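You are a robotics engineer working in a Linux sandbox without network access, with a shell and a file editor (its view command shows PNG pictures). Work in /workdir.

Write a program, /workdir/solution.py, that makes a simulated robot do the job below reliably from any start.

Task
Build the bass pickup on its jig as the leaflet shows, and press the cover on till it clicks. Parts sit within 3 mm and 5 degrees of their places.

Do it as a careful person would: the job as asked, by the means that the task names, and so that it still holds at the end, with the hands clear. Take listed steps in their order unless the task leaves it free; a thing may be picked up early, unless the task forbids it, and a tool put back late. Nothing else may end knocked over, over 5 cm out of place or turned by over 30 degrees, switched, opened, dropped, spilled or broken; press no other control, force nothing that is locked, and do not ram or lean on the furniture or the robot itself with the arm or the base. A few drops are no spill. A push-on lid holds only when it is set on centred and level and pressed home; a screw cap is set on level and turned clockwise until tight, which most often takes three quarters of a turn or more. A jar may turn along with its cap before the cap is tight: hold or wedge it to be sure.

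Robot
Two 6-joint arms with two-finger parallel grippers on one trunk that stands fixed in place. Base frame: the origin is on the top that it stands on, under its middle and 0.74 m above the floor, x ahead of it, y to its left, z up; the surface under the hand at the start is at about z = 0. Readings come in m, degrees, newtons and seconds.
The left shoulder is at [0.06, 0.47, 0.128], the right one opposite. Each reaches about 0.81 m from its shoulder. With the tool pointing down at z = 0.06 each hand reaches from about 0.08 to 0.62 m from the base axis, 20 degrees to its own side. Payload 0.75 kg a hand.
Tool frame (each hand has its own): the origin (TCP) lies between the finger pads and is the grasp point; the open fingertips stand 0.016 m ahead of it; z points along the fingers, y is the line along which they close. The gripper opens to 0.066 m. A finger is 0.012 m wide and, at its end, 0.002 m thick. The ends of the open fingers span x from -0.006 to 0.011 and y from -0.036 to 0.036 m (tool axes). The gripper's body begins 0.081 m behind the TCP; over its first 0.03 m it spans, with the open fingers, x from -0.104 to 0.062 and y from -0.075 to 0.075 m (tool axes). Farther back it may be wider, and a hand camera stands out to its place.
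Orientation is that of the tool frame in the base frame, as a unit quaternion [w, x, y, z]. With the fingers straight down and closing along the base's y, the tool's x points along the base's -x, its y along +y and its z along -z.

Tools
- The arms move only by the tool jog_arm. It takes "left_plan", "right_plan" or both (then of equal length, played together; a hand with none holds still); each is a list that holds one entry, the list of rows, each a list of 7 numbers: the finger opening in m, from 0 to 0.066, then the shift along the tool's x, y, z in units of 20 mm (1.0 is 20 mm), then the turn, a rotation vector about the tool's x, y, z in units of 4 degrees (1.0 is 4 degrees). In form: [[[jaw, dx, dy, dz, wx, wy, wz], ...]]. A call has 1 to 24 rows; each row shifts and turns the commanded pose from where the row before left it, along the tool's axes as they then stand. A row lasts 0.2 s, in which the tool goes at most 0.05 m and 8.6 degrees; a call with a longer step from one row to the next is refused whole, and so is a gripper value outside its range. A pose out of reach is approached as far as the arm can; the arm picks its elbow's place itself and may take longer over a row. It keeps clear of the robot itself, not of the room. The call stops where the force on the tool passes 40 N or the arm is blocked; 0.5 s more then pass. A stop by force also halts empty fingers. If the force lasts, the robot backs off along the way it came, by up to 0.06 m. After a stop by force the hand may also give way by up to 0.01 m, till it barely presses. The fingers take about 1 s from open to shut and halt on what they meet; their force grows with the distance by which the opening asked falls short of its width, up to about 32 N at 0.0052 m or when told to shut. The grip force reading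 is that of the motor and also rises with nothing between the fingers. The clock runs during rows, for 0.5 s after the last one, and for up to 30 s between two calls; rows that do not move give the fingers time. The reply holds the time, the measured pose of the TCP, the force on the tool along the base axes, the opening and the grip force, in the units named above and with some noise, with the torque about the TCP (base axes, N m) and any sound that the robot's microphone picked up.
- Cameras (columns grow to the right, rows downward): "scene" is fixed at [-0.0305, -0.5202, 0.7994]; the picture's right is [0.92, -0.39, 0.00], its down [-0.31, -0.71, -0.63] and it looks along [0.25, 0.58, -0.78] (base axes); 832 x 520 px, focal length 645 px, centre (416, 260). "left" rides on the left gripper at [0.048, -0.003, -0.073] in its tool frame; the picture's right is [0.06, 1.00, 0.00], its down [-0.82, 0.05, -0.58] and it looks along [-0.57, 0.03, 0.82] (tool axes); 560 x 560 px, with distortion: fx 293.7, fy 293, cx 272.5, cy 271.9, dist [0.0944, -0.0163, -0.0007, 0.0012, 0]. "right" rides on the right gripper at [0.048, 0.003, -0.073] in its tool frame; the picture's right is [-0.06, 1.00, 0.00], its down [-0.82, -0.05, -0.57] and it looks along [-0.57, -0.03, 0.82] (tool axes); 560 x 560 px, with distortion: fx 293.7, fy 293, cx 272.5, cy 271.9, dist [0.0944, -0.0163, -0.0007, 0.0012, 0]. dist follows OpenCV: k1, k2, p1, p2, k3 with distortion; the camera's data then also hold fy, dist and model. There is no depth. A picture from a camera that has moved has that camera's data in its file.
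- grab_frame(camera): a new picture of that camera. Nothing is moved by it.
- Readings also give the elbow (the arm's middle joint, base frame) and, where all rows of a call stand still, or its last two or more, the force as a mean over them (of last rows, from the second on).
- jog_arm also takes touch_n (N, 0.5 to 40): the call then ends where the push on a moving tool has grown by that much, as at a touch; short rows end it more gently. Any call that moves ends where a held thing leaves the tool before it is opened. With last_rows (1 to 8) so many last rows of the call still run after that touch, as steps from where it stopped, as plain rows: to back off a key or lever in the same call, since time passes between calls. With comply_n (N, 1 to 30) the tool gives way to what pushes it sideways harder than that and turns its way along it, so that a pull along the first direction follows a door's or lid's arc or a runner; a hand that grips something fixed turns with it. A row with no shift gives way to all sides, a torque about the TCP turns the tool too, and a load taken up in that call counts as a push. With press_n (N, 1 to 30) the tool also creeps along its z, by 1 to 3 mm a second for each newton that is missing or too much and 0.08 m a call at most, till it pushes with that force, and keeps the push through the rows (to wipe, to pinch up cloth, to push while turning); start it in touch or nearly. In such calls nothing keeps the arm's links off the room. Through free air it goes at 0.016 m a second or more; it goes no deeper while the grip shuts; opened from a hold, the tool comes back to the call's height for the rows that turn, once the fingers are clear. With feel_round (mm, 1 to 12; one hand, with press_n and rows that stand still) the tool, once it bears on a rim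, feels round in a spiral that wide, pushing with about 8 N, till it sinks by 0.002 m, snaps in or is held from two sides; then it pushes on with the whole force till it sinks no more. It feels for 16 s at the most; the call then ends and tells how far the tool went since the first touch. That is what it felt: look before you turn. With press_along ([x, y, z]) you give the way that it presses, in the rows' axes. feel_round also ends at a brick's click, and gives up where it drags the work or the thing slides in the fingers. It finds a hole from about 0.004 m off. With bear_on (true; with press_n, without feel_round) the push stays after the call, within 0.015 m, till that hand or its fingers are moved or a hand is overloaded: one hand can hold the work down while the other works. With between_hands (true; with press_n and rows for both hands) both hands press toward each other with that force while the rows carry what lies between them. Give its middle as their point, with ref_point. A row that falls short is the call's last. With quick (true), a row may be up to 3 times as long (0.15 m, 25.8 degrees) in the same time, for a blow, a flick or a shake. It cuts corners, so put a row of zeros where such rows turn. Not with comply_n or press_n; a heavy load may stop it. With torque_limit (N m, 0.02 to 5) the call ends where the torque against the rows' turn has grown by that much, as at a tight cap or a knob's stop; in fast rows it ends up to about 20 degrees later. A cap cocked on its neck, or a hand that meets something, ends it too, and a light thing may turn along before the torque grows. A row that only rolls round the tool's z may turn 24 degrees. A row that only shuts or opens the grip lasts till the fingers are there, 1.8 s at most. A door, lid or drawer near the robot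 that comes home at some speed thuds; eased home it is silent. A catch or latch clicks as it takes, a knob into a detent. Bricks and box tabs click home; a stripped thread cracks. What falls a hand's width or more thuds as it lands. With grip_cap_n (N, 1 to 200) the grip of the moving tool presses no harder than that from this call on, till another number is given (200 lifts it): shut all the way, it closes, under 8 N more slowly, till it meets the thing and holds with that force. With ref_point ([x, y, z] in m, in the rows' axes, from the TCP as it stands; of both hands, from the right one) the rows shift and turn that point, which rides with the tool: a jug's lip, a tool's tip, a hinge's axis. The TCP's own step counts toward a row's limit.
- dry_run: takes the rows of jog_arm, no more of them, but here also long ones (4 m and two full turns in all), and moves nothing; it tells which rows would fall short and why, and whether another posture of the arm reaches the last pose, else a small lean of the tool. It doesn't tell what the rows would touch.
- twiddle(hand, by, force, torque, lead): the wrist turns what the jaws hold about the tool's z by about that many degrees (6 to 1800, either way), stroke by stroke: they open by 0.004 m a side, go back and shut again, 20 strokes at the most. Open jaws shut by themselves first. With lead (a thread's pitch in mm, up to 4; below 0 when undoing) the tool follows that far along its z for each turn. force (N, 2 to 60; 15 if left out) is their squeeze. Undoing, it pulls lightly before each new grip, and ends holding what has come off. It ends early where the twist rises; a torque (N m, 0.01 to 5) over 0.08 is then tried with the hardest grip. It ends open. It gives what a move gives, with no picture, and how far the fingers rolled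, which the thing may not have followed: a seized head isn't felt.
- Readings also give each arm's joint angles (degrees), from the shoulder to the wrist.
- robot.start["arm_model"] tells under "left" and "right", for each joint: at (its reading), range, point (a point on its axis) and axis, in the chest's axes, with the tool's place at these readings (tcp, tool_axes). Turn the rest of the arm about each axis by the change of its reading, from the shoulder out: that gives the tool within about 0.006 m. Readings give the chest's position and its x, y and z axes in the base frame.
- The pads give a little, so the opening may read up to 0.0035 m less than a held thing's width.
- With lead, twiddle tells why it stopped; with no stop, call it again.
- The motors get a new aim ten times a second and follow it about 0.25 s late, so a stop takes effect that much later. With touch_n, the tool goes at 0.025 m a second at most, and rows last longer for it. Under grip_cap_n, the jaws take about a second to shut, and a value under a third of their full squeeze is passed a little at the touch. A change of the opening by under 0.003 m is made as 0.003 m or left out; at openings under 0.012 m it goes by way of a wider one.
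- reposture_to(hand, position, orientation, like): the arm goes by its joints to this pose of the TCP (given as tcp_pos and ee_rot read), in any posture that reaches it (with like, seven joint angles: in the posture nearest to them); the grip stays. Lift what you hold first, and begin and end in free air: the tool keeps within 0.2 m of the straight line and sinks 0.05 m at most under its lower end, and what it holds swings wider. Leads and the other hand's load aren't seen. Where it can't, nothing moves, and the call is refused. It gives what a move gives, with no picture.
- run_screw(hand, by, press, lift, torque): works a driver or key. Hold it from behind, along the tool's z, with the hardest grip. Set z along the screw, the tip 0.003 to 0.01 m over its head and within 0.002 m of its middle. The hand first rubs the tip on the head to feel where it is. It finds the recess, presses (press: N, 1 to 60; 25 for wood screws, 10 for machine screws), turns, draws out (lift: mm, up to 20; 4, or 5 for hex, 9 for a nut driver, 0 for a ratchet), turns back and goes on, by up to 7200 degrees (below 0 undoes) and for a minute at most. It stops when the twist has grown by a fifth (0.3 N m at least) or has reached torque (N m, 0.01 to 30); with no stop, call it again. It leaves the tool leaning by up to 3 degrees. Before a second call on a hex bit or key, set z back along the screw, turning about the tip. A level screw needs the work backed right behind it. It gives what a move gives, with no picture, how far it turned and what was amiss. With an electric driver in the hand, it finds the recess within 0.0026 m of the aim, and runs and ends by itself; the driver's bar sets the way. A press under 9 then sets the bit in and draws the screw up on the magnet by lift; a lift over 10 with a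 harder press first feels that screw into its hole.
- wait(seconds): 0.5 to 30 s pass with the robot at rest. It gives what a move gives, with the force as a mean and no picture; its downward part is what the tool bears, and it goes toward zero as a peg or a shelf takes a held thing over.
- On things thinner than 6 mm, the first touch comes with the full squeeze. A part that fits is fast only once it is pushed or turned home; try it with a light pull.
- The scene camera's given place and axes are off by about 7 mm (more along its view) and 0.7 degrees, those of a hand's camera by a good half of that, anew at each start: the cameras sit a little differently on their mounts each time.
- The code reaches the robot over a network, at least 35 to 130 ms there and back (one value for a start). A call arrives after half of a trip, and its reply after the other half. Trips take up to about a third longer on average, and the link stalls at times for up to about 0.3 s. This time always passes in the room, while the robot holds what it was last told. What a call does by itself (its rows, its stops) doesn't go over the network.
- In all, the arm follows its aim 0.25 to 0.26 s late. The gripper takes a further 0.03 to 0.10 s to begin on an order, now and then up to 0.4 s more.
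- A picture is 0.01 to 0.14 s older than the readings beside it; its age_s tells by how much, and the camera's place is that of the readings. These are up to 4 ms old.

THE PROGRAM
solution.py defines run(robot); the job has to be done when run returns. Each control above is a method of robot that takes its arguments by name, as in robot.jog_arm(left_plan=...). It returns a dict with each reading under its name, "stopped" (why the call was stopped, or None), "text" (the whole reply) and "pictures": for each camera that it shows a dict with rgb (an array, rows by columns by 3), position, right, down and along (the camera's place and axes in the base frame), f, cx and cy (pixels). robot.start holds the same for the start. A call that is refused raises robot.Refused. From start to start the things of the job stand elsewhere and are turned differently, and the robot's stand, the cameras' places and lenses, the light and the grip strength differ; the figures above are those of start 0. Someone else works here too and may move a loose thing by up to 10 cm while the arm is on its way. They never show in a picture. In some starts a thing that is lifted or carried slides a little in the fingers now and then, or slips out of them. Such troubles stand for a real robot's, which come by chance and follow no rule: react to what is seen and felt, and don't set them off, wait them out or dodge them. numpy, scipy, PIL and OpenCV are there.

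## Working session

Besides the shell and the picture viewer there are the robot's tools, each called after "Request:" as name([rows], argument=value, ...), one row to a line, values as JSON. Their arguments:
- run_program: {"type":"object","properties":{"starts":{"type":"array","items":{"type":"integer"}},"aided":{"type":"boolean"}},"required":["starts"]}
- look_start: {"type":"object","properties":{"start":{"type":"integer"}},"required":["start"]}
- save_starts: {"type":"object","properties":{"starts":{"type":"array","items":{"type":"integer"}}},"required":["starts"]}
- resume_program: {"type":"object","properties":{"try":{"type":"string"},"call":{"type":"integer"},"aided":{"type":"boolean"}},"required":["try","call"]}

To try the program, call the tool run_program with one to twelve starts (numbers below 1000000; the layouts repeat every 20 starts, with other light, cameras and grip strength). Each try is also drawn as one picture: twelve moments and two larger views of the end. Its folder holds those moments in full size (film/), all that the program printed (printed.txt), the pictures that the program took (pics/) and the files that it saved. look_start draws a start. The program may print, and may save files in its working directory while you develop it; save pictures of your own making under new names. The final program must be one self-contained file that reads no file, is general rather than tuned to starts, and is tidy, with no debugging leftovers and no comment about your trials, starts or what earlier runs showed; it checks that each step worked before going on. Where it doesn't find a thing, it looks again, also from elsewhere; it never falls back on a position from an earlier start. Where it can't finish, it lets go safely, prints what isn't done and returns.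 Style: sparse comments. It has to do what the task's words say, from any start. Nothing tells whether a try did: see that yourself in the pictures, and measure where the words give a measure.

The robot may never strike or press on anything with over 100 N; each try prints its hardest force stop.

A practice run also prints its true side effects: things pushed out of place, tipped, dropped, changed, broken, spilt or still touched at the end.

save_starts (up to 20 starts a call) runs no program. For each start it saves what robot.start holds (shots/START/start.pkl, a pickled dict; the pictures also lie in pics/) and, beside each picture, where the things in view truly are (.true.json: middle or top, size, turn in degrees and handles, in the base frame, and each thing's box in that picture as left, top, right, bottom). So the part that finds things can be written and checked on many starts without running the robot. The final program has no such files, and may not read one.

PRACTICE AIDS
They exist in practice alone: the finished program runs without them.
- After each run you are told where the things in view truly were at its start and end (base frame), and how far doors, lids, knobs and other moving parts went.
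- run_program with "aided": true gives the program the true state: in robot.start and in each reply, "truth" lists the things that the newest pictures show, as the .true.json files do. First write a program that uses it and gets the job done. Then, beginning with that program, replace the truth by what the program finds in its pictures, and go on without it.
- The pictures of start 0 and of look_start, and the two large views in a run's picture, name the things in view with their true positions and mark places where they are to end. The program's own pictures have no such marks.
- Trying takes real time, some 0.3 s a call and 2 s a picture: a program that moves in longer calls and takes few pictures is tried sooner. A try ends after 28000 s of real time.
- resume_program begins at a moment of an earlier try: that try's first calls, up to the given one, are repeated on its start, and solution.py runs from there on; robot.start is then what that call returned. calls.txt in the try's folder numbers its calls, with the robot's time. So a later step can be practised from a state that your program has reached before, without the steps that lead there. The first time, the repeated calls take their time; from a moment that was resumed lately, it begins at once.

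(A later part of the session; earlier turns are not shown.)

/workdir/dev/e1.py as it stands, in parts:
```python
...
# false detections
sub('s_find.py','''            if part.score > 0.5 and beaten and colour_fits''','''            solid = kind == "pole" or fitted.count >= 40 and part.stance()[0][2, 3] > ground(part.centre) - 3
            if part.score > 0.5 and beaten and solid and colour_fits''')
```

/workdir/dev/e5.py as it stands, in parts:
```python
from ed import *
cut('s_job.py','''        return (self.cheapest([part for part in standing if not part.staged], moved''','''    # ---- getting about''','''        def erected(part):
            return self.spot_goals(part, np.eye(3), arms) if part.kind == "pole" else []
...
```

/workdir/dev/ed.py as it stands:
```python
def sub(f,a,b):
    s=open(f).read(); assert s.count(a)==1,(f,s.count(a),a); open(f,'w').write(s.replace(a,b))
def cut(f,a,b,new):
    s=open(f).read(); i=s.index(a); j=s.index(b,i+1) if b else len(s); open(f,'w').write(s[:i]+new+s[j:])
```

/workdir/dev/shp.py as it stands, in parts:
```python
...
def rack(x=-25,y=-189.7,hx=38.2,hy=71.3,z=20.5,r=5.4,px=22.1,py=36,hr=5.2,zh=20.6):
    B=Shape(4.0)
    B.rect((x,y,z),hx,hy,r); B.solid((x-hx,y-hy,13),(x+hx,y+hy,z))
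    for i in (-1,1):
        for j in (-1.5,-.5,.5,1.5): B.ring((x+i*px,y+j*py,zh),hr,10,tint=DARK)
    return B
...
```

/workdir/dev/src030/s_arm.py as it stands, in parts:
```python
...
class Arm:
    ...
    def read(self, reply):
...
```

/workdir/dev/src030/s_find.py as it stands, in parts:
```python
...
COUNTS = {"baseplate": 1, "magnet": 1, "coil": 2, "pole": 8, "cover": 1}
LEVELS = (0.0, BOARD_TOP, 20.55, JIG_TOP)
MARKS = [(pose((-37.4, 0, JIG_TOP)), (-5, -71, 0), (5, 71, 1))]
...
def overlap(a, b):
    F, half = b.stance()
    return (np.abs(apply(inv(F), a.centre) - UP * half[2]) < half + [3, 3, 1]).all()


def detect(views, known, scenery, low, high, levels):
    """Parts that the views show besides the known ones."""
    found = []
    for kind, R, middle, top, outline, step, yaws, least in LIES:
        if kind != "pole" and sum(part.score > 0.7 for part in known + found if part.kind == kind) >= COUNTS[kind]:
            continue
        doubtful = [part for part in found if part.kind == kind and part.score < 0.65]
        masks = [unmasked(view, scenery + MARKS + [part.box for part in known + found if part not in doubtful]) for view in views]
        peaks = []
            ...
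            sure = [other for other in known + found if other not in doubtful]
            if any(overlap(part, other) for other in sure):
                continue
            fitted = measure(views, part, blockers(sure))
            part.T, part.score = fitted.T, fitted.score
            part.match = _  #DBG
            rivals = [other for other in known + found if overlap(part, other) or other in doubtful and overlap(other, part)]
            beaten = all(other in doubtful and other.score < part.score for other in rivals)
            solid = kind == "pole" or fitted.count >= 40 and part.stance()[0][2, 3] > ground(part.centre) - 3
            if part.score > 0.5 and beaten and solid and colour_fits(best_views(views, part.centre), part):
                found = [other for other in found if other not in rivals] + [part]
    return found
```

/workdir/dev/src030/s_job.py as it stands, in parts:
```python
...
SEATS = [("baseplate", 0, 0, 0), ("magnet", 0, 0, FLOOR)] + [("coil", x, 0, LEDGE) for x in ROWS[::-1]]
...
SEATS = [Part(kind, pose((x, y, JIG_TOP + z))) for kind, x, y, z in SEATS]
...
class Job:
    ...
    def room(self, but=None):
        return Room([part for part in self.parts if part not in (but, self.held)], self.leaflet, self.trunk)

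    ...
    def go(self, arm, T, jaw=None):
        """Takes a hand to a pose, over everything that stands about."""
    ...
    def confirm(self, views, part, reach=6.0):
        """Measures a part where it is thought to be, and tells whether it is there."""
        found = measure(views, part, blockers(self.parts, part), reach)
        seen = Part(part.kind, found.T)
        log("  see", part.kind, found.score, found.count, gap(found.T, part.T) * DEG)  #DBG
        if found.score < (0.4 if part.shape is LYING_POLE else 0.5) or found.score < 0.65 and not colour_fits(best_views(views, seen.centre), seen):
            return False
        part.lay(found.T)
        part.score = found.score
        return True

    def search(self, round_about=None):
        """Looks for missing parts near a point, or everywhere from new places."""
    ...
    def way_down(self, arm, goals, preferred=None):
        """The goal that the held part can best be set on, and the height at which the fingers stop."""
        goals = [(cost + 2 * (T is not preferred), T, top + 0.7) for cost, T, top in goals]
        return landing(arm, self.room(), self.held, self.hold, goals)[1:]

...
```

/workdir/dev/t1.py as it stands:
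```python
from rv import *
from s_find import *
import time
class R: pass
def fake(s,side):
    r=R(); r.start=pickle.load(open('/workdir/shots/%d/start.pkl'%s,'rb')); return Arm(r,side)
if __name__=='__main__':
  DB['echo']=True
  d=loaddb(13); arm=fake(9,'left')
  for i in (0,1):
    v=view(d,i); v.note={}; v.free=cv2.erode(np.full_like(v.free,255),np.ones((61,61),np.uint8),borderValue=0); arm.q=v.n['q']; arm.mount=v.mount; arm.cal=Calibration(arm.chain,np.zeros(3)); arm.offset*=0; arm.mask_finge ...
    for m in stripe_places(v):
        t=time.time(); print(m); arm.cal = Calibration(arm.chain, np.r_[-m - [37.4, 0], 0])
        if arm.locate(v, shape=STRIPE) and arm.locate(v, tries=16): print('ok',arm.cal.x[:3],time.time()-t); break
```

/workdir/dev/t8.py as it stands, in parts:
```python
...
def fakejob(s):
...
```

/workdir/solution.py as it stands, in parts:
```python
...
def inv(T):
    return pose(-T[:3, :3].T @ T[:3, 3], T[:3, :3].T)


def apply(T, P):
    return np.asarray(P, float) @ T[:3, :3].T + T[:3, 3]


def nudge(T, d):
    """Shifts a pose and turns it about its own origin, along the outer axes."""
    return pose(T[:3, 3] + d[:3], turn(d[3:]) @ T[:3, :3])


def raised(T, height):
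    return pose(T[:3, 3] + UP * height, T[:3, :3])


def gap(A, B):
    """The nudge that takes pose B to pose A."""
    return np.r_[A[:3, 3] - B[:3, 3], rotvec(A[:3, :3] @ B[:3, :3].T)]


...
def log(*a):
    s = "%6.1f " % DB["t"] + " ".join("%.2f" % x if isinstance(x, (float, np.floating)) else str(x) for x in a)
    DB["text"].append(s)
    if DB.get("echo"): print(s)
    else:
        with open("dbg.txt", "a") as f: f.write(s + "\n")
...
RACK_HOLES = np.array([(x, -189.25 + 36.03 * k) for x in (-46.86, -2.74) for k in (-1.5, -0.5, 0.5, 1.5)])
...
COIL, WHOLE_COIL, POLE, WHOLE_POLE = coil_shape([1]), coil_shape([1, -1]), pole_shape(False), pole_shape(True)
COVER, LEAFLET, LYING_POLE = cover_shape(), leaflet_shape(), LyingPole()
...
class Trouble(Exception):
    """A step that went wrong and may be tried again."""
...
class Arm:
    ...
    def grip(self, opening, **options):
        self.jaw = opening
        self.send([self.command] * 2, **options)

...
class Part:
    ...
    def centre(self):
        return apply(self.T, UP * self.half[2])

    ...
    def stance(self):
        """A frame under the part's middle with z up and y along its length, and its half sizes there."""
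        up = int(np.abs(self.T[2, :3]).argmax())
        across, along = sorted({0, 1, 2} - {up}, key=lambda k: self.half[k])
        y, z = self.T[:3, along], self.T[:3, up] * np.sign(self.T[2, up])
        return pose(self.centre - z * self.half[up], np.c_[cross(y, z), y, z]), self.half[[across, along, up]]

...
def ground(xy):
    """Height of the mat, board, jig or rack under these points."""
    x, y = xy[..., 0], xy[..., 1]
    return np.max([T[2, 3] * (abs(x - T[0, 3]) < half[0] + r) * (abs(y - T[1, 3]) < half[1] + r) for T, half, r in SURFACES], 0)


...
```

```bash
cd /workdir/dev && ./lg 30_116 s 500 | sed -n 1,12p | cut -c1-420; ./lg 30_116 150 190 settle;  ./lg 30_116 400 445 settle; ./lg 30_126 385 425 settle; cat > cmp.py <<'EOF'
"""first STOCK against the layout's truth"""
from t8 import *
import re,glob
for f in sorted(glob.glob('/workdir/runs/%03d_start*/dbg.txt'%int(sys.argv[1]))):
    s=int(re.search(r'start(\d+)',f).group(1)); job,j=fakejob(s%20)
    stock=eval(re.search(r'STOCK (.*)',open(f).read()).group(1))
    miss=[(p.kind,np.round(p.centre).astype(int).tolist()) for p in job.parts if not any(k==p.kind and np.hypot(*(p.centre-c)[:2])<6 for k,c,_,_ in stock)]
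    extra=[x for x in stock if not any(x[0]==p.kind and np.hypot(*(p.centre-x[1])[:2])<6 for p in job.parts)]
    if miss or extra: print(s,'missed',miss,'extra',extra)
EOF
for r in 28 29 30; do python cmp.py $r; done
```

```text
  46.4 STOCK [('baseplate', [-45, 205, 25], '', 0.82), ('magnet', [31, 205, 24], '', 0.65), ('coil', [123, -122, 20], '', 0.98), ('coil', [124, 100, 20], '', 0.95), ('cover', [65, -303, 19], '', 0.91), ('pole', [-88, 108, 10], '', 0.88), ('pole', [-100, -117, 5], 'lying', 0.85), ('pole', [-136, -154, 10], '', 0.83), ('pole', [-103, -207, 10], '', 0.82), ('pole', [-1, -107, 23], '', 0.81), ('pole', [-45, -274, 23], ''
  46.4 PLAN 0 baseplate [-44.79 205.17  24.73] left 0.11 to [ 0.  0. 31.] hold [ -0.   0. -90.]
  92.7 PLAN 1 magnet [ 30.57 205.34  23.62] left 0.18 to [ 0.   0.  32.9] hold [ -0.   0. -90.]
 132.8 PLAN 2 coil [123.55 100.46  19.5 ] left 0.10 to [-11.53   0.    37.65] hold [ -0.   0. -90.]
 161.5 PLAN 3 coil [ 123.49 -122.23   19.75] right 1.52 to [11.53  0.   37.65] hold [ -0.   0. -90.]
 170.2 TROUBLE the coil is not where it should be
 183.1 STOCK [('cover', [65, -303, 19], '', 0.91), ('pole', [-88, 108, 10], '', 0.88), ('pole', [-100, -117, 5], 'lying', 0.85), ('pole', [-136, -154, 10], '', 0.83), ('pole', [-103, -207, 10], '', 0.82), ('pole', [-1, -107, 23], '', 0.81), ('pole', [-45, -274, 23], '', 0.8), ('pole', [27, -194, 23], '', 0.78), ('pole', [-88, 109, 23], '', 0.76), ('pole', [51, -227, 23], '', 0.75), ('coil', [64, -106, 20], '', 0.99)]
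 183.1 PLAN 3 coil [  64.12 -105.67   19.51] right 1.29 to [11.53  0.   37.65] hold [ -0.   0. -90.]
 221.4 PLAN 4 pole [  -0.81 -107.13   22.94] right 0.25 to [ 11.53 -28.5   32.9 ] hold [ 0.  0. 45.]
 249.7 PLAN 5 pole [  27.15 -194.12   23.02] right 0.27 to [11.53 -9.5  32.9 ] hold [ 0.  0. 30.]
 282.8 PLAN 6 pole [  51.33 -227.08   22.88] right 0.25 to [11.53  9.5  32.9 ] hold [ 0.  0. 30.]
 311.4 PLAN 7 pole [-102.96 -207.49   10.04] right 0.48 to [11.53 28.5  32.9 ] hold [ 0.  0. 15.]
 155.5   lower [0.55 0.45 3.28 0.08 0.09 0.05] [0. 0.] [-0.5, -0.3, 1.1]
 156.7   lower [ 0.47  0.39  0.68 -0.08  0.09  0.07] [0. 0.] [0.2, 0.4, 3.3]
 156.7   look left v34 0.94 289 [-0.39 -0.65  0.09 -0.05  0.06  0.02]
 156.7   held coil 0.95 0.95 201 [ 0.01 -0.02 -0.03  0.09  0.05  0.  ]
 156.7   before release True [ 0.69  0.21  0.4  -0.09 -0.18  0.1 ] [0.46 0.33]
 161.5   look left v35 0.90 604 [ 0.18 -0.22  0.28 -0.03  0.08  0.03]
 161.5   inspect coil 0.95 232 [ 0.44  0.41  0.42 -0.19  0.95  0.21] [0.95 0.95 0.95]
 161.5 PLAN 3 coil [ 123.49 -122.23   19.75] right 1.52 to [11.53  0.   37.65] hold [ -0.   0. -90.]
 170.2   look right v36 0.91 62 [ 0.32  0.02  0.48  0.06 -0.06 -0.05]
 170.2   see coil 0.48 232 [-5.62  4.42 -1.37 -3.09 11.04  0.25]
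 170.2 TROUBLE the coil is not where it should be
 175.8   look right v37 0.94 318 [-0.18 -0.29 -0.3  -0.17  0.07 -0.1 ]
 177.4   look right v38 0.95 233 [ 0.35 -0.07  0.33  0.   -0.09 -0.01]
 179.2   look right v39 0.92 503 [-0.   -0.04  0.1  -0.07  0.05 -0.09]
 181.3   look right v40 0.91 541 [ 0.05  0.01  0.18  0.05 -0.    0.07]
 183.1   look right v41 0.95 104 [ 0.23 -0.14 -0.48 -0.03 -0.02 -0.09]
 183.1 STOCK [('cover', [65, -303, 19], '', 0.91), ('pole', [-88, 108, 10], '', 0.88), ('pole', [-100, -117, 5], 'lying', 0.85), ('pole', [-136, -154,
 183.1 PLAN 3 coil [  64.12 -105.67   19.51] right 1.29 to [11.53  0.   37.65] hold [ -0.   0. -90.]
 188.9   look right v42 0.93 123 [ 0.11 -0.51 -0.36 -0.   -0.03  0.03]
 188.9   see coil 0.99 232 [-0.04 -0.22  0.09  0.03 -0.11 -0.03]
 404.2   lower [-0.22  0.54 16.46 -0.08  0.12 -0.23] [0. 0.] [0.3, 0.0, 2.7]
 405.6   lower [-0.34  0.74 13.15 -0.07  0.23  0.26] [0. 0.] [-0.6, 1.2, 0.1]
 406.9   lower [-0.31  0.5   7.82 -0.16  0.18  0.08] [0. 0.] [0.4, 1.1, 4.6]
 406.9   look right v89 0.80 204 [-0.08 -0.24 -0.14 -0.01  0.13 -0.01]
 406.9   held pole 0.79 0.79 58 [-0.07 -0.01  0.12  0.05 -0.13 -0.  ]
 406.9   before release True [-0.18  0.31  7.22 -0.56  0.07  0.03] [7.22 7.22]
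 412.9   look right v90 0.84 443 [ 0.14 -0.13  0.12 -0.    0.11 -0.02]
 412.9   inspect pole 0.63 44 [ 0.02 -1.25 -0.13  0.21 -0.61  0.15] [0.63 0.65 0.59 0.63 0.13 0.26 0.23]
 412.9 PLAN 10 pole [-88.12 108.07  10.  ] left 1.32 to [-11.53   9.5   32.9 ] hold [ -0.   0. -75.]
 422.5   look left v91 0.80 658 [-0.07 -1.56  0.86 -0.4   0.1  -0.07]
 422.5   see pole 0.00 0 [0. 0. 0. 0. 0. 0.]
 422.5 TROUBLE the pole is not where it should be
 427.7   look left v92 0.86 597 [ 0.87  0.1   0.16 -0.19 -0.02  0.14]
 429.4   look left v93 0.93 429 [ 0.8   0.29 -0.25 -0.07 -0.11  0.03]
 431.1   look left v94 0.77 861 [ 0.62 -0.06  0.47 -0.18  0.02  0.08]
 433.7   look left v95 0.91 727 [ 0.67 -0.62 -0.36 -0.24 -0.13  0.11]
 435.6   look left v96 0.93 488 [ 0.63  0.28  0.17 -0.09 -0.05  0.04]
 435.6 STOCK [('cover', [65, -303, 19], '', 0.91), ('pole', [-100, -117, 5], 'lying', 0.85), ('pole', [-88, 109, 23], '', 0.76)]
 435.6 PLAN 10 pole [-88.26 108.55  22.88] left 0.29 to [-11.53   9.5   32.9 ] hold [ -0.   0. -90.]
 441.9   look left v97 0.87 581 [-0.5  -1.24  0.42 -0.2   0.04 -0.16]
 441.9   see pole 0.76 44 [ 0.43 -0.52  0.    0.   -0.    0.  ]
 444.6   look left v98 0.88 357 [-0.9  -0.84  0.77 -0.21  0.04 -0.24]
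 444.6   see pole 0.84 44 [ 0.06  0.15  0.01 -0.01 -0.   -0.  ]
 388.5   lower [ 0.11 -0.95 13.49  0.13 -0.04  0.09] [0. 0.] [0.5, 1.2, 2.3]
 389.6   lower [ 0.88  0.9   9.66  0.35 -0.17 -0.3 ] [0. 0.] [0.7, -0.8, 2.2]
 390.8   lower [ 0.52  0.49  6.27  0.14 -0.02  0.12] [0. 0.] [1.3, -1.4, 6.4]
 390.8   look right v83 0.90 230 [-0.01 -0.25 -0.16  0.06  0.09 -0.09]
 390.8   held pole 0.69 0.69 56 [-0.07 -0.03 -0.04  0.17 -0.17 -0.01]
 390.8   before release True [-0.22 -0.7   5.87 -3.53  2.52  0.09] [5.91 5.84]
 395.9   look right v84 0.90 407 [ 0.13 -0.2   0.01 -0.08  0.09 -0.02]
 395.9   inspect pole 0.72 44 [-0.32 -0.19  0.67  1.11  0.63 -0.04] [0.72 0.74 0.7  0.7  0.51 0.39 0.15]
 395.9 PLAN 10 pole [-110.66 -283.37    9.98] right 6.47 to [-11.53   9.5   32.9 ] hold [-14.13 -34.11  43.48]
 401.8 STOP right None ["row 14 (row 14: the arm would meet the robot's body; short by 0.005 m and 1.0 degrees)"]
 401.8 TROUBLE the right arm was stopped
 404.7 PLAN 10 pole [ 151.01 -251.33    4.72] right 0.89 to [  50.   -148.66   17.75] hold [-75.86  75.86 -64.79]
 419.0   look right v85 0.93 52 [ 0.7  -0.36  0.58 -0.02 -0.13  0.04]
 419.0   see pole 0.79 36 [ 0.22  1.57 -0.06 -0.    0.01 -3.72]
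 421.7   look right v86 0.86 54 [ 0.52 -0.63  0.8  -0.   -0.11 -0.02]
 421.7   see pole 0.51 36 [ 0.24  0.6   0.01 -0.01 -0.   -1.22]
 424.6   grip pole 8.00 [1.02 1.12 0.58]
 424.6   look right v87 0.79 54 [ 0.27 -0.47  0.85 -0.01 -0.09  0.02]
 424.6   held pole 0.56 0.56 83 [-0.26 -0.14 -0.31  0.05  0.6   0.11]
104 missed [('coil', [232, 263, 6])] extra [('pole', [206, 248, 10], '', 0.71)]
113 missed [] extra [('pole', [134, 270, 18], 'lying', 0.64)]
126 missed [] extra [('pole', [-111, -283, 10], '', 0.66)]
```

```bash
cd /workdir/dev && python - <<'EOF'
import glob,re,collections,numpy as np
S=collections.defaultdict(list)
for f in glob.glob('/workdir/runs/0[23][0-9]_start*/dbg.txt'):
    n=int(f.split('/')[3][:3])
    if n<26: continue
    for l in open(f):
        m=re.search(r'  (see|inspect|held) (\w+) ([\d.]+) ([\d.]+)',l)
        if m: S[m[1],m[2]].append(float(m[4] if m[1]=='held' else m[3]))
        m=re.search(r'  look \w+ \w+ ([\d.]+) (\d+)',l)
        if m: S['look',''].append(float(m[1]))
for k,v in sorted(S.items()): v=np.sort(v); print(k,len(v),v[:7],np.percentile(v,[5,25,50]).round(2))
EOF
```

```text
('held', 'baseplate') 104 [0.7  0.7  0.7  0.71 0.71 0.71 0.71] [0.71 0.74 0.77]
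('held', 'coil') 242 [0.78 0.8  0.84 0.84 0.85 0.85 0.85] [0.87 0.91 0.93]
('held', 'cover') 91 [0.75 0.76 0.76 0.76 0.77 0.78 0.78] [0.78 0.81 0.85]
('held', 'magnet') 105 [0.72 0.76 0.77 0.77 0.78 0.78 0.79] [0.78 0.84 0.88]
('held', 'pole') 935 [0.29 0.33 0.37 0.37 0.38 0.48 0.48] [0.56 0.63 0.68]
('inspect', 'baseplate') 26 [0.73 0.73 0.74 0.75 0.75 0.75 0.75] [0.73 0.75 0.78]
('inspect', 'coil') 106 [0.16 0.21 0.23 0.26 0.3  0.31 0.34] [0.32 0.89 0.92]
('inspect', 'cover') 46 [0.74 0.74 0.75 0.75 0.75 0.76 0.76] [0.75 0.77 0.78]
('inspect', 'magnet') 26 [0.79 0.8  0.82 0.82 0.83 0.83 0.84] [0.8  0.84 0.87]
('inspect', 'pole') 411 [0.51 0.51 0.53 0.56 0.57 0.57 0.58] [0.61 0.66 0.68]
('look', '') 3468 [0. 0. 0. 0. 0. 0. 0.] [0.67 0.79 0.85]
('see', 'baseplate') 78 [0.72 0.73 0.74 0.75 0.75 0.76 0.76] [0.75 0.79 0.82]
('see', 'coil') 124 [0.17 0.19 0.48 0.93 0.93 0.94 0.94] [0.94 0.96 0.97]
('see', 'cover') 68 [0.75 0.8  0.8  0.81 0.81 0.81 0.81] [0.81 0.85 0.87]
('see', 'magnet') 78 [0.53 0.6  0.61 0.61 0.63 0.64 0.65] [0.63 0.72 0.75]
('see', 'pole') 488 [0.   0.26 0.35 0.38 0.49 0.5  0.51] [0.58 0.63 0.68]
```

```bash
cd /workdir/dev && cat > e6.py <<'EOF'
from ed import *
sub('s_find.py','''LEVELS = (0.0''','''# The least share of a shape's edges that must be found in a picture
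LEAST = {COIL: 0.62, COVER: 0.58, LYING_POLE: 0.4}
LEVELS = (0.0''')
sub('s_job.py','if found.score < (0.4 if part.shape is LYING_POLE else 0.5) or','if found.score < LEAST.get(part.shape, 0.5) or')
sub('s_find.py','''            solid = kind == "pole" or fitted.count >= 40 and part.stance()[0][2, 3] > ground(part.centre) - 3
            if part.score > 0.5 and beaten and solid and colour_fits''','''            shown = part.score > max(LEAST.get(part.shape, 0), 0.5) and (kind == "pole" or fitted.count >= 40)
            if shown and beaten and not buried(part) and colour_fits''')
sub('s_find.py','''def detect(views''','''def buried(part):
    """Whether the part would reach into the board, the jig or the rack."""
    F, half = part.stance()
    foot = apply(F, 0.6 * half * list(itertools.product((-1, 1), (-1, 1), (0,))))
    in_rack = part.shape is POLE and np.linalg.norm(RACK_HOLES - part.centre[:2], axis=1).min() < 3
    return not in_rack and (ground(foot) > foot[:, 2] + 4).any()


def detect(views''')
sub('s_find.py','< half + [3, 3, 1]).all()','< half + [3, 3, 4]).all()')
EOF
python e6.py && cat > x6.py <<'EOF'


Plain = Job


class Job(Plain):
    """fault injection: lets parts fall on the way"""

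    def put(self, arm, goals, seat=None):
        if not hasattr(self, "rng"):
            self.rng = np.random.default_rng(int(np.asarray(self.robot.start["pictures"]["left"]["rgb"], np.int64).sum()))
            self.todo = {0, 1, int(self.rng.integers(2, 4)), int(self.rng.integers(4, 8)), int(self.rng.integers(8, 12)), 12}
        if seat is not None and SEATS.index(seat) in self.todo:
            self.todo.remove(SEATS.index(seat))
            goal, stop = self.way_down(arm, goals)
            f = self.rng.uniform(0, 0.15) if self.rng.random() < 0.3 else self.rng.uniform(0.1, 1.0)
            a, b = arm.pose, goal @ inv(self.hold)
            T = nudge(a, gap(b, a) * f * [1, 1, 0, 1, 1, 1])
            T = raised(T, self.room().top + 14 - (T @ self.hold)[2, 3])
            self.go(arm, T)
            log("INJECT", self.held.kind, f, (arm.pose @ self.hold)[:3, 3])
            arm.grip(min(arm.width + 6, 66)); arm.grip(0)
            self.troubles -= 1
            raise Trouble("injected slip")
        return Plain.put(self, arm, goals, seat)
EOF
./mk && cat x6.py >> ../solution.py && python -m py_compile ../solution.py && python t6.py 15_23 15_24 15_27 2>&1 | tail -12 | cut -c1-200
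```

```text
1949 ../solution.py
15_23 20s
  ok pol_ 0.93/0.86[1.26 1.25 1.2 ] e0.8 | pol_ 0.92/0.83[1.53 1.53 1.48] e1.0
  false 
  missed []
15_24 20s
  ok coi_ 0.76/0.71 e1.0 | pol 0.74/0.72[0.97 0.92 0.88] e0.6 | pol 0.70/0.73[0.99 0.95 0.9 ] e0.4
  false 
  missed []
15_27 15s
  ok pol 0.46/0.67[1.21 1.07 0.92] e0.1 | pol_ 0.76/0.76[1.31 1.16 1.01] e1.9
  false pol 0.37/0.69[0.8  0.54 0.24][111 229  23]
  missed [('pickup coil', array([136., 256.,  19.]), 0)]
```

```bash
cd /workdir/dev && cat t6.py | head -40; cp s_find.py /tmp/sf.py; sed -i 's/^            if shown and beaten and not buried(part) and colour_fits/            if kind=="coil": print(at,yaw,level,part.score,fitted.count,part.centre,buried(part),beaten)\n&/' s_find.py; python t6.py 15_27; cp /tmp/sf.py s_find.py
```

```text
from t5 import *
for r in (sys.argv[1:] or RUNS):
    V,T,j=load(r); L=find_leaflet(V); t=time.time()
    if r=='15_27': V=V[:1]+V[6:]
    known=[Part(k,pose(RESTS[k])) for k in RESTS]
    for p in known: f=measure(V,p,blockers([])); p.T,p.score=f.T,f.score
    F=detect(V,known,[(L,*LEAFLET.boxes[0])]+standins(j),(-210,-400),(280,330),LEVELS[:2]); print(r,'%.0fs'%(time.time()-t),)
    used=[]; good=[];bad=[]
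    for p in F:
        m=[u for u in T if u['name']==NAME[p.kind] and np.linalg.norm(u['c']-p.centre)<8]
        tag='%s%s %.2f/%.2f'%(p.kind[:3],'' if p.upright else '_',p.match,p.score)+(str(p.colour) if p.kind=='pole' else '')
        if m: used.append(m[0])
        if m and p.upright and p.score>.57 and (p.kind!='pole' or p.colour[2]>.95): pass
        elif m: good.append(tag+' e%.1f'%np.linalg.norm(m[0]['c']-p.centre)+(' t%.0f/%d'%(np.degrees(np.arccos(np.abs(p.T[2,:3]).max())),m[0]['tilt']) if p.kind=='cover' else ''))
        else: bad.append(tag+str(np.round(p.centre).astype(int)))
    print('  ok',' | '.join(good)); print('  false',' | '.join(bad)); print('  missed',[(u['name'],u['c'],u['tilt']) for u in T if u['name'] in('pole piece','pickup coil','pickup cover') and not any(u is x for x in used)])
[ 116.85 -153.     25.3 ] 28 13.0 0.9425909720451321 574 [ 116.38 -153.37   19.84] False True
[ -78.15 -189.     25.3 ] 0 13.0 0.2767410116350267 606 [ -77.53 -187.48   19.2 ] False True
[ -78.15 -208.5    25.3 ] 0 13.0 0.2747517361185128 464 [ -77.69 -206.21   19.19] False True
[  1.35 -81.    34.8 ] 92 13.0 0.3804372471641598 363 [  1.97 -80.53  23.29] False True
[ -94.5 -244.    21.8] 12 0.0 0.29803351913335063 428 [ -94.29 -234.55   10.81] True True
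[ -61.65 -222.     34.8 ] 172 13.0 0.6185314787410421 372 [ -56.76 -217.86   11.43] True True
[ -39.15 -267.     34.8 ] 88 13.0 0.44186565983687015 313 [ -34.84 -269.28   14.95] True True
[ -78.15 -234.     34.8 ] 0 13.0 0.4289351758261975 333 [ -79.46 -233.86   24.01] False True
[ -91.65 -247.5    34.8 ] 16 13.0 0.2690110358041328 272 [ -92.67 -241.8    23.9 ] False True
15_27 23s
  ok pol 0.46/0.67[1.21 1.07 0.92] e0.1 | pol_ 0.76/0.76[1.31 1.16 1.01] e1.9
  false pol 0.37/0.69[0.8  0.54 0.24][111 229  23]
  missed [('pickup coil', array([136., 256.,  19.]), 0)]
```

Request:
run_program(starts=[120,121,131,139])

```text
start 120: the program ran to its end; ended at 1574 s after 708 calls; force stops 0; side effects: none; picture: runs/031_start120/film.png
truly, at the start (base frame, m): pickup baseplate middle [0.206, 0.21, 0.027], turned -90.0 degrees; bar magnet middle [0.281, 0.21, 0.023], turned -90.0 degrees; pickup coil middle [0.376, -0.058, 0.019], turned 179.0 degrees; pickup coil middle [0.378, 0.072, 0.019], turned 76.0 degrees; pole piece middle [0.122, -0.152, 0.01], turned -112.0 degrees; pole piece middle [0.163, -0.157, 0.023], turned 127.0 degrees; pole piece middle [0.268, 0.121, 0.023], turned -24.0 degrees; pole piece middle [0.151, -0.263, 0.01], turned 145.0 degrees; pole piece middle [0.141, 0.128, 0.01], turned -85.0 degrees; pole piece middle [0.137, -0.205, 0.01], turned -171.0 degrees; pole piece middle [0.277, -0.137, 0.023], turned 17.0 degrees; pole piece middle [0.144, -0.237, 0.01], turned 33.0 degrees; pickup cover middle [0.345, -0.233, 0.023], turned -2.0 degrees; pickup jig middle [0.251, 0.005, 0.026], turned -90.0 degrees; pickup work board middle [0.276, 0.005, 0.011], turned -90.0 degrees; bass pickup leaflet middle [0.537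, 0.02, 0.133], turned -89.0 degrees
truly, at the end (base frame, m): pickup baseplate middle [0.251, 0.004, 0.037], turned -90.0 degrees; bar magnet middle [0.265, 0.099, 0.03], turned -73.0 degrees; pickup coil middle [0.327, -0.115, 0.019], turned -120.0 degrees; pickup coil middle [0.378, 0.072, 0.019], turned 77.0 degrees; pole piece middle [0.122, -0.152, 0.01], turned -112.0 degrees; pole piece middle [0.163, -0.157, 0.023], turned 128.0 degrees; pole piece middle [0.268, 0.121, 0.023], turned -24.0 degrees; pole piece middle [0.151, -0.263, 0.01], turned 145.0 degrees; pole piece middle [0.141, 0.128, 0.01], turned -85.0 degrees; pole piece middle [0.137, -0.205, 0.01], turned -171.0 degrees; pole piece middle [0.277, -0.137, 0.023], turned 17.0 degrees; pole piece middle [0.144, -0.237, 0.01], turned 33.0 degrees; pickup cover middle [0.352, -0.246, 0.023], turned -6.0 degrees; flannel middle [0.365, 0.433, 0.02], its own corners [[0.36, 0.536, 0.001], [0.299, 0.426, 0.002], [0.37, 0.309, 0.014], [0.435, 0.53, 0.001]], 30% lying open; sanding block middle [0.626, -0.445, 0.015], turned -15.0 degrees; tall glass middle [0.614, -0.624, 0.075], turned -90.0 degrees
Not done: 1 of 1 magnet not in place, 2 of 2 coil not in place, 8 of 8 pole not in place, 1 of 1 cover not in place, cover not clicked on

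start 121: the program ran to its end; ended at 1925 s after 1114 calls; force stops 0; side effects: none; picture: runs/031_start121/film.png
truly, at the start (base frame, m): pickup baseplate middle [0.206, 0.21, 0.027], turned -90.0 degrees; bar magnet middle [0.281, 0.21, 0.023], turned -90.0 degrees; pickup coil middle [0.378, -0.069, 0.019], turned 56.0 degrees; pickup coil middle [0.318, 0.115, 0.019], turned -163.0 degrees; pole piece middle [0.179, -0.18, 0.023], turned 19.0 degrees; pole piece middle [0.28, -0.149, 0.023], turned -108.0 degrees; pole piece middle [0.128, -0.143, 0.01], turned -53.0 degrees; pole piece middle [0.286, -0.264, 0.023], turned 149.0 degrees; pole piece middle [0.224, 0.129, 0.023], turned 64.0 degrees; pole piece middle [0.277, -0.098, 0.023], turned 80.0 degrees; pole piece middle [0.153, 0.109, 0.01], turned -26.0 degrees; pole piece middle [0.144, -0.262, 0.01], turned 129.0 degrees; pickup cover middle [0.364, -0.201, 0.023], turned -36.0 degrees; pickup jig middle [0.251, 0.005, 0.026], turned -90.0 degrees; bass pickup leaflet middle [0.536, 0.005, 0.133], turned -90.0 degrees; pickup work board middle [0.276, 0.005, 0.011], turned -90.0 degrees
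truly, at the end (base frame, m): pickup baseplate middle [0.251, 0.005, 0.037], turned -90.0 degrees; pickup coil middle [0.262, 0.004, 0.044], turned 90.0 degrees; pickup coil middle [0.24, 0.005, 0.044], turned 90.0 degrees; pole piece middle [0.262, -0.005, 0.043], turned 38.0 degrees; pole piece middle [0.262, -0.024, 0.043], turned -74.0 degrees; pole piece middle [0.262, 0.033, 0.043], turned -89.0 degrees; pole piece middle [0.262, 0.014, 0.043], turned -164.0 degrees; pole piece middle [0.239, 0.014, 0.043], turned -12.0 degrees; pole piece middle [0.26, -0.049, 0.036], turned 179.0 degrees; pole piece middle [0.239, -0.005, 0.043], turned 3.0 degrees; pole piece middle [0.239, -0.024, 0.043], turned -179.0 degrees; pickup cover middle [0.364, -0.201, 0.023], turned -36.0 degrees; flannel middle [0.365, 0.433, 0.02], its own corners [[0.36, 0.536, 0.001], [0.299, 0.426, 0.002], [0.37, 0.309, 0.014], [0.435, 0.53, 0.001]], 30% lying open; art brush middle [0.629, -0.61, 0.125], turned 5.0 degrees; sanding block middle [0.626, -0.445, 0.015], turned -15.0 degrees; art brush middle [0.636, -0.62, 0.126], turned 9.0 degrees
Not done: 1 of 8 pole not in place, 1 of 1 cover not in place, cover not clicked on

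start 131: the program ran to its end; ended at 1400 s after 651 calls; force stops 0; side effects: none; picture: runs/031_start131/film.png
truly, at the start (base frame, m): pickup baseplate middle [0.156, 0.11, 0.027], turned -90.0 degrees; bar magnet middle [0.231, 0.11, 0.023], turned -90.0 degrees; pickup coil middle [0.295, -0.047, 0.019], turned 132.0 degrees; pickup coil middle [0.295, 0.034, 0.019], turned 14.0 degrees; pole piece middle [0.092, -0.293, 0.01], turned -115.0 degrees; pole piece middle [0.225, -0.232, 0.023], turned 142.0 degrees; pole piece middle [0.221, 0.031, 0.023], turned 77.0 degrees; pole piece middle [0.223, -0.357, 0.023], turned 12.0 degrees; pole piece middle [0.182, -0.202, 0.023], turned 159.0 degrees; pole piece middle [0.056, -0.273, 0.01], turned -115.0 degrees; pole piece middle [0.13, -0.291, 0.023], turned -57.0 degrees; pole piece middle [0.335, -0.31, 0.023], turned -105.0 degrees; pickup cover middle [0.281, -0.275, 0.023], turned -90.0 degrees; bass pickup leaflet middle [0.475, -0.149, 0.133], turned -92.0 degrees; flannel middle [0.315, 0.333, 0.02], its own corners [[0.31, 0.436, 0.001], [0.249, 0.326, 0.002], [0.32, 0.209, 0.014], [0.385, 0.43, 0.001]], 30% lying open; glue bottle middle [0.586, 0.635, 0.088], turned -70.0 degrees
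truly, at the end (base frame, m): pickup baseplate middle [0.201, -0.095, 0.037], turned -90.0 degrees; bar magnet middle [0.201, -0.058, 0.04], turned -90.0 degrees; pickup coil middle [0.295, -0.047, 0.019], turned 132.0 degrees; pickup coil middle [0.295, 0.034, 0.019], turned 14.0 degrees; pole piece middle [0.092, -0.293, 0.01], turned -115.0 degrees; pole piece middle [0.225, -0.232, 0.023], turned 142.0 degrees; pole piece middle [0.221, 0.031, 0.023], turned 77.0 degrees; pole piece middle [0.223, -0.357, 0.023], turned 12.0 degrees; pole piece middle [0.182, -0.202, 0.023], turned 159.0 degrees; pole piece middle [0.056, -0.273, 0.01], turned -115.0 degrees; pole piece middle [0.13, -0.291, 0.023], turned -57.0 degrees; pole piece middle [0.335, -0.31, 0.023], turned -105.0 degrees; pickup cover middle [0.281, -0.275, 0.023], turned -90.0 degrees; flannel middle [0.315, 0.333, 0.019], its own corners [[0.31, 0.436, 0.001], [0.249, 0.326, 0.002], [0.32, 0.209, 0.014], [0.385, 0.43, 0.001]], 30% lying open; bass pickup leaflet middle [0.475, -0.149, 0.133], turned -92.0 degrees; sanding block middle [0.576, -0.545, 0.015], turned -15.0 degrees
Not done: 1 of 1 magnet not in place, 2 of 2 coil not in place, 8 of 8 pole not in place, 1 of 1 cover not in place, cover not clicked on

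start 139: the program ran to its end; ended at 1112 s after 723 calls; force stops 0; side effects: none; picture: runs/031_start139/film.png
truly, at the start (base frame, m): pickup baseplate middle [0.206, 0.21, 0.027], turned -90.0 degrees; bar magnet middle [0.281, 0.21, 0.023], turned -90.0 degrees; pickup coil middle [0.375, 0.239, 0.019], turned -73.0 degrees; pickup coil middle [0.37, -0.039, 0.019], turned 18.0 degrees; pole piece middle [0.218, -0.089, 0.023], turned 18.0 degrees; pole piece middle [0.182, 0.046, 0.023], turned 4.0 degrees; pole piece middle [0.254, -0.098, 0.023], turned -61.0 degrees; pole piece middle [0.29, -0.252, 0.023], turned -110.0 degrees; pole piece middle [0.12, -0.186, 0.01], turned -21.0 degrees; pole piece middle [0.171, 0.124, 0.023], turned 113.0 degrees; pole piece middle [0.106, -0.159, 0.01], turned -46.0 degrees; pole piece middle [0.175, -0.235, 0.023], turned -164.0 degrees; pickup cover middle [0.38, -0.195, 0.023], turned -3.0 degrees; pickup jig middle [0.251, 0.005, 0.026], turned -90.0 degrees; pickup work board middle [0.276, 0.005, 0.011], turned -90.0 degrees; bass pickup leaflet middle [0.536, 0.005, 0.133], turned -90.0 degrees
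truly, at the end (base frame, m): pickup baseplate middle [0.252, 0.006, 0.037], turned -90.0 degrees; pickup coil middle [0.24, 0.007, 0.044], turned -90.0 degrees; pickup coil middle [0.263, 0.006, 0.044], turned 90.0 degrees; pole piece middle [0.263, -0.003, 0.043], turned 16.0 degrees; pole piece middle [0.24, 0.016, 0.043], turned 30.0 degrees; pole piece middle [0.263, -0.022, 0.043], turned -46.0 degrees; pole piece middle [0.263, 0.016, 0.043], turned -64.0 degrees; pole piece middle [0.24, -0.022, 0.043], turned -59.0 degrees; pole piece middle [0.24, -0.003, 0.043], turned 131.0 degrees; pole piece middle [0.263, 0.035, 0.043], turned -129.0 degrees; pickup cover middle [0.252, 0.006, 0.042], turned 90.0 degrees; flannel middle [0.365, 0.433, 0.02], its own corners [[0.36, 0.536, 0.001], [0.299, 0.426, 0.002], [0.37, 0.309, 0.014], [0.435, 0.53, 0.001]], 30% lying open; sanding block middle [0.626, -0.445, 0.015], turned -15.0 degrees; tall glass middle [0.615, -0.623, 0.075], turned -90.0 degrees
The pickup is built and its cover has clicked on.
```

```bash
cd /workdir/dev; ./mk; for s in 120 121 131 139; do echo "== $s"; ./lg 31_$s s 2000 | grep -v "reply\|press \|REAL" | python -c "
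import sys,re
last=None;n=0
for l in sys.stdin:
    l=l.rstrip()
    if 'STOCK' in l:
        cur=eval(l.split('STOCK')[1]); new=[x for x in cur if last is not None and not any(x[0]==y[0] and sum(abs(a-b) for a,b in zip(x[1],y[1]))<6 for y in last)]
        last=cur if last is None else last+new
        if not new: continue
        l=l[:7]+'NEW '+str(new)
    if 'PLAN' in l: l=l.split('hold')[0]
    if 'is to be found' in l:
        n+=1
        if n>1: continue
    print(l[:130])
" | grep -v "PLAN \([4-9]\|1[01]\) pole.* 32.9 " | head -42; done
```

```text
1949 ../solution.py
== 120
  47.7 PLAN 0 baseplate [-44.68 204.97  24.46] left 0.12 to [ 0.  0. 31.] 
  78.8 INJECT baseplate 0.88 [-5.55 26.1  53.7 ]
  82.5 TROUBLE injected slip
  95.8 NEW [('baseplate', [-5, 26, 35], '', 0.68)]
  95.8 PLAN 0 baseplate [-4.95 25.84 35.12] left 0.08 to [ 0.  0. 31.] 
 103.8 PLAN 0 baseplate [-4.89 26.79 39.33] left 0.13 to [ 0.  0. 31.] 
 135.3 PLAN 1 magnet [ 30.6  205.43  23.62] left 0.18 to [ 0.   0.  32.9] 
 151.7 INJECT magnet 0.56 [12.78 92.81 58.17]
 154.1 TROUBLE injected slip
 168.1 NEW [('magnet', [103, -46, 15], '', 0.61)]
 207.4   hooked [-0.37  0.03 -0.12  0.06  0.05 -0.01] [0.05 5.5  0.  ]
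 214.3 PLAN 1 coil [125.74 -63.27  19.28] right 0.53 to [  75. -120.   13.] 
 279.4 TROUBLE the magnet is not where it should be
 323.6 NEW [('coil', [76, -120, 19], '', 0.98)]
 394.8 TROUBLE no magnet is to be found
 486.6 NEW [('magnet', [101, -271, 15], '', 0.61)]
 538.1   hooked [ 1.16  5.9  15.36  2.07 -0.94  0.35] [-0.22 -5.5  -0.  ]
 595.1   hooked [-0.49  7.97 14.97  1.66 -0.69  0.37] [-0.06 -5.5  -0.  ]
 604.2 TROUBLE the magnet is not where it should be
 618.0 NEW [('pole', [-1, -146, 31], '', 0.61)]
 689.0 NEW [('cover', [101, -251, 23], '', 0.92)]
== 121
  47.7 PLAN 0 baseplate [-44.8  205.13  24.35] left 0.10 to [ 0.  0. 31.] 
  75.4 INJECT baseplate 0.11 [-40.07 185.43  51.72]
  78.2 TROUBLE injected slip
  91.2 NEW [('baseplate', [-40, 185, 25], '', 0.76)]
  91.2 PLAN 0 baseplate [-40.06 185.25  24.91] left 0.10 to [ 0.  0. 31.] 
 121.3 PLAN 1 magnet [ 30.45 205.4   23.46] left 0.16 to [ 0.   0.  32.9] 
 136.8 INJECT magnet 0.63 [12.43 75.34 58.6 ]
 139.2 TROUBLE injected slip
 153.2 NEW [('magnet', [14, 77, 34], '', 0.54)]
 153.2 PLAN 1 magnet [14.34 76.76 33.52] left 1.04 to [ 0.   0.  32.9] 
 214.4   before release False [-0.28  0.42  3.01  2.75 -0.53 -0.52] [1.56 4.45]
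 242.4   before release False [ 0.55  0.94  2.61  1.68 -0.06  0.48] [1.73 3.49]
 267.7   before release False [ 1.12 -0.6   1.91  2.6   0.22  0.38] [0.55 3.28]
 292.4   before release False [ 0.5   0.91  3.2   0.54  0.19 -0.21] [2.92 3.48]
 322.1 TROUBLE the magnet would not go in
 340.5 PLAN 1 magnet [113.61  38.53  15.4 ] left 0.04 to [ 0.   0.  32.9] 
 344.8 PLAN 1 magnet [112.94  39.54  22.05] left 0.16 to [ 0.   0.  32.9] 
 347.8 PLAN 1 magnet [111.31  41.94  26.91] left 0.15 to [ 0.   0.  32.9] 
 349.8 PLAN 1 magnet [109.88  45.12  24.34] left 0.28 to [ 0.   0.  32.9] 
 355.1 PLAN 1 magnet [109.76  44.47  17.52] left 0.25 to [ 0.   0.  32.9] 
 359.0 PLAN 1 magnet [110.06  45.17  21.68] left 0.20 to [ 0.   0.  32.9] 
 364.1 PLAN 1 magnet [110.02  44.74  18.76] left 0.08 to [ 0.   0.  32.9] 
 375.2 TROUBLE the magnet is not where it should be
 390.7 NEW [('magnet', [111, 46, 16], '', 0.85)]
 390.7 PLAN 1 magnet [110.96  45.91  16.12] left 1.04 to [ 0.   0.  32.9] 
 398.8 PLAN 1 magnet [110.65  46.07  22.86] left 1.16 to [ 0.   0.  32.9] 
 404.5 PLAN 1 magnet [111.04  45.32  19.11] left 0.71 to [ 0.   0.  32.9] 
 456.4 PLAN 2 coil [ 67.31 110.41  19.87] left 0.46 to [-11.53   0.    37.65] 
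 473.2 INJECT coil 0.49 [27.22 56.51 58.43]
 475.8 TROUBLE injected slip
 489.5 NEW [('coil', [27, 57, 38], '', 0.89)]
 489.5 PLAN 2 coil [27.3  56.72 37.66] left 1.19 to [-11.53   0.    37.65] 
 521.4 PLAN 3 coil [127.68 -74.23  19.31] right 1.45 to [11.53  0.   37.65] 
 586.5 INJECT pole 0.85 [ 15.45 -41.89  64.96]
 588.9 TROUBLE injected slip
 798.9 INJECT pole 0.23 [-22.64  94.66  67.91]
 801.3 TROUBLE injected slip
 814.4 NEW [('pole', [-37, 86, 18], 'lying', 0.86)]
 849.1 PLAN 10 pole [-36.79  85.63  17.9 ] left 6.75 to [ 10.   148.66  17.75] 
 898.2 PLAN 10 pole [ 14.34 138.22  18.06] left 4.78 to [ 56.29 122.24  14.09] 
 923.5 TROUBLE the pole can't be set down as it is held
 945.0 PLAN 10 pole [ 14.74 136.42  18.28] left 5.35 to [ 12.41 100.    33.41] 
== 131
  45.9 PLAN 0 baseplate [-44.88 204.81  24.52] left 1.83 to [ 0.  0. 31.] 
  74.0 INJECT baseplate 0.12 [-40.97 181.45  51.39]
  76.7 TROUBLE injected slip
  89.6 NEW [('baseplate', [-41, 183, 25], '', 0.83)]
  89.6 PLAN 0 baseplate [-40.55 183.35  24.79] left 1.81 to [ 0.  0. 31.] 
 119.7 PLAN 1 magnet [ 30.39 205.25  23.56] right 1.26 to [ 0.   0.  32.9] 
 142.4 INJECT magnet 0.82 [ 7.3  39.01 55.99]
 144.9 TROUBLE injected slip
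 228.3 TROUBLE no magnet is to be found
 327.7 NEW [('magnet', [73, 386, 2], '', 0.6)]
 327.7 PLAN 1 magnet [ 72.69 385.55   2.37] left 2.24 to [ 0.   0.  32.9] 
 364.3 TROUBLE the magnet is not where it should be
 377.3 NEW [('magnet', [41, 480, 3], '', 0.71)]
 377.3 PLAN 1 magnet [ 41.33 480.44   2.51] left 2.54 to [ 0.   0.  32.9] 
 387.6 TROUBLE the magnet is not where it should be
 471.4 NEW [('pole', [87, 402, 10], '', 0.67)]
 858.9 PLAN 1 magnet [ 72.24 385.53   2.4 ] left 1.68 to [ -5. 100.  13.] 
 894.9 TROUBLE the magnet is not where it should be
== 139
  47.0 PLAN 0 baseplate [-44.71 205.04  24.23] left 0.10 to [ 0.  0. 31.] 
  79.7 INJECT baseplate 0.85 [-7.39 32.66 52.95]
  82.5 TROUBLE injected slip
  96.0 NEW [('baseplate', [-8, 33, 40], '', 0.81)]
  96.0 PLAN 0 baseplate [-7.95 32.89 39.57] left 0.13 to [ 0.  0. 31.] 
 131.1 PLAN 1 magnet [ 30.57 205.52  23.47] left 0.16 to [ 0.   0.  32.9] 
 144.5 INJECT magnet 0.13 [ 25.48 180.2   57.54]
 146.9 TROUBLE injected slip
 227.4 TROUBLE no magnet is to be found
 321.9 NEW [('magnet', [34, 202, 13], '', 0.51)]
 321.9 PLAN 1 magnet [ 33.84 201.68  12.99] left 2.63 to [ 0.   0.  32.9] 
 355.3 TROUBLE the magnet is not where it should be
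 368.4 NEW [('magnet', [26, 180, 23], '', 0.62)]
 368.4 PLAN 1 magnet [ 25.83 180.08  23.12] left 0.37 to [ 0.   0.  32.9] 
 422.6 PLAN 2 coil [124.52 234.1   19.52] left 0.14 to [-11.53   0.    37.65] 
 452.0 PLAN 3 coil [119.46 -44.27  19.8 ] right 1.55 to [11.53  0.   37.65] 
 472.1 INJECT coil 0.14 [100.36 -39.16  60.24]
 474.6 TROUBLE injected slip
 488.3 NEW [('coil', [101, -39, 19], '', 0.94)]
 488.3 PLAN 3 coil [100.69 -38.73  19.28] right 1.21 to [11.53  0.   37.65] 
 590.7 INJECT pole 0.49 [  25.01 -125.85   67.2 ]
 592.9 TROUBLE injected slip
 607.0 NEW [('pole', [25, -126, 23], '', 0.69)]
 803.5 INJECT pole 0.00 [-143.12 -162.62   70.26]
 805.9 TROUBLE injected slip
 820.8 NEW [('pole', [-10, 28, 47], '', 0.63), ('pole', [-156, -170, 5], 'lying', 0.72)]
 853.5 TROUBLE the pole is not where it should be
 865.5 PLAN 11 pole [-156.13 -169.98    4.51] right 5.40 to [  53.71 -177.76   33.41] 
 948.5 PLAN 12 cover [ 129.42 -199.75   22.8 ] right 0.19 to [ 0.   0.  32.9] 
 972.0 INJECT cover 0.41 [  74.33 -119.07   68.35]
 974.9 TROUBLE injected slip
 989.6 NEW [('cover', [75, -120, 23], '', 0.86)]
 989.6 PLAN 12 cover [  74.71 -119.55   23.01] right 0.06 to [ 0.   0.  32.9] 
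1060.0 TROUBLE the cover did not click
1063.3 PLAN 12 cover [ 0.76  3.06 45.91] right 0.08 to [ 0.   0.  32.9] 
```

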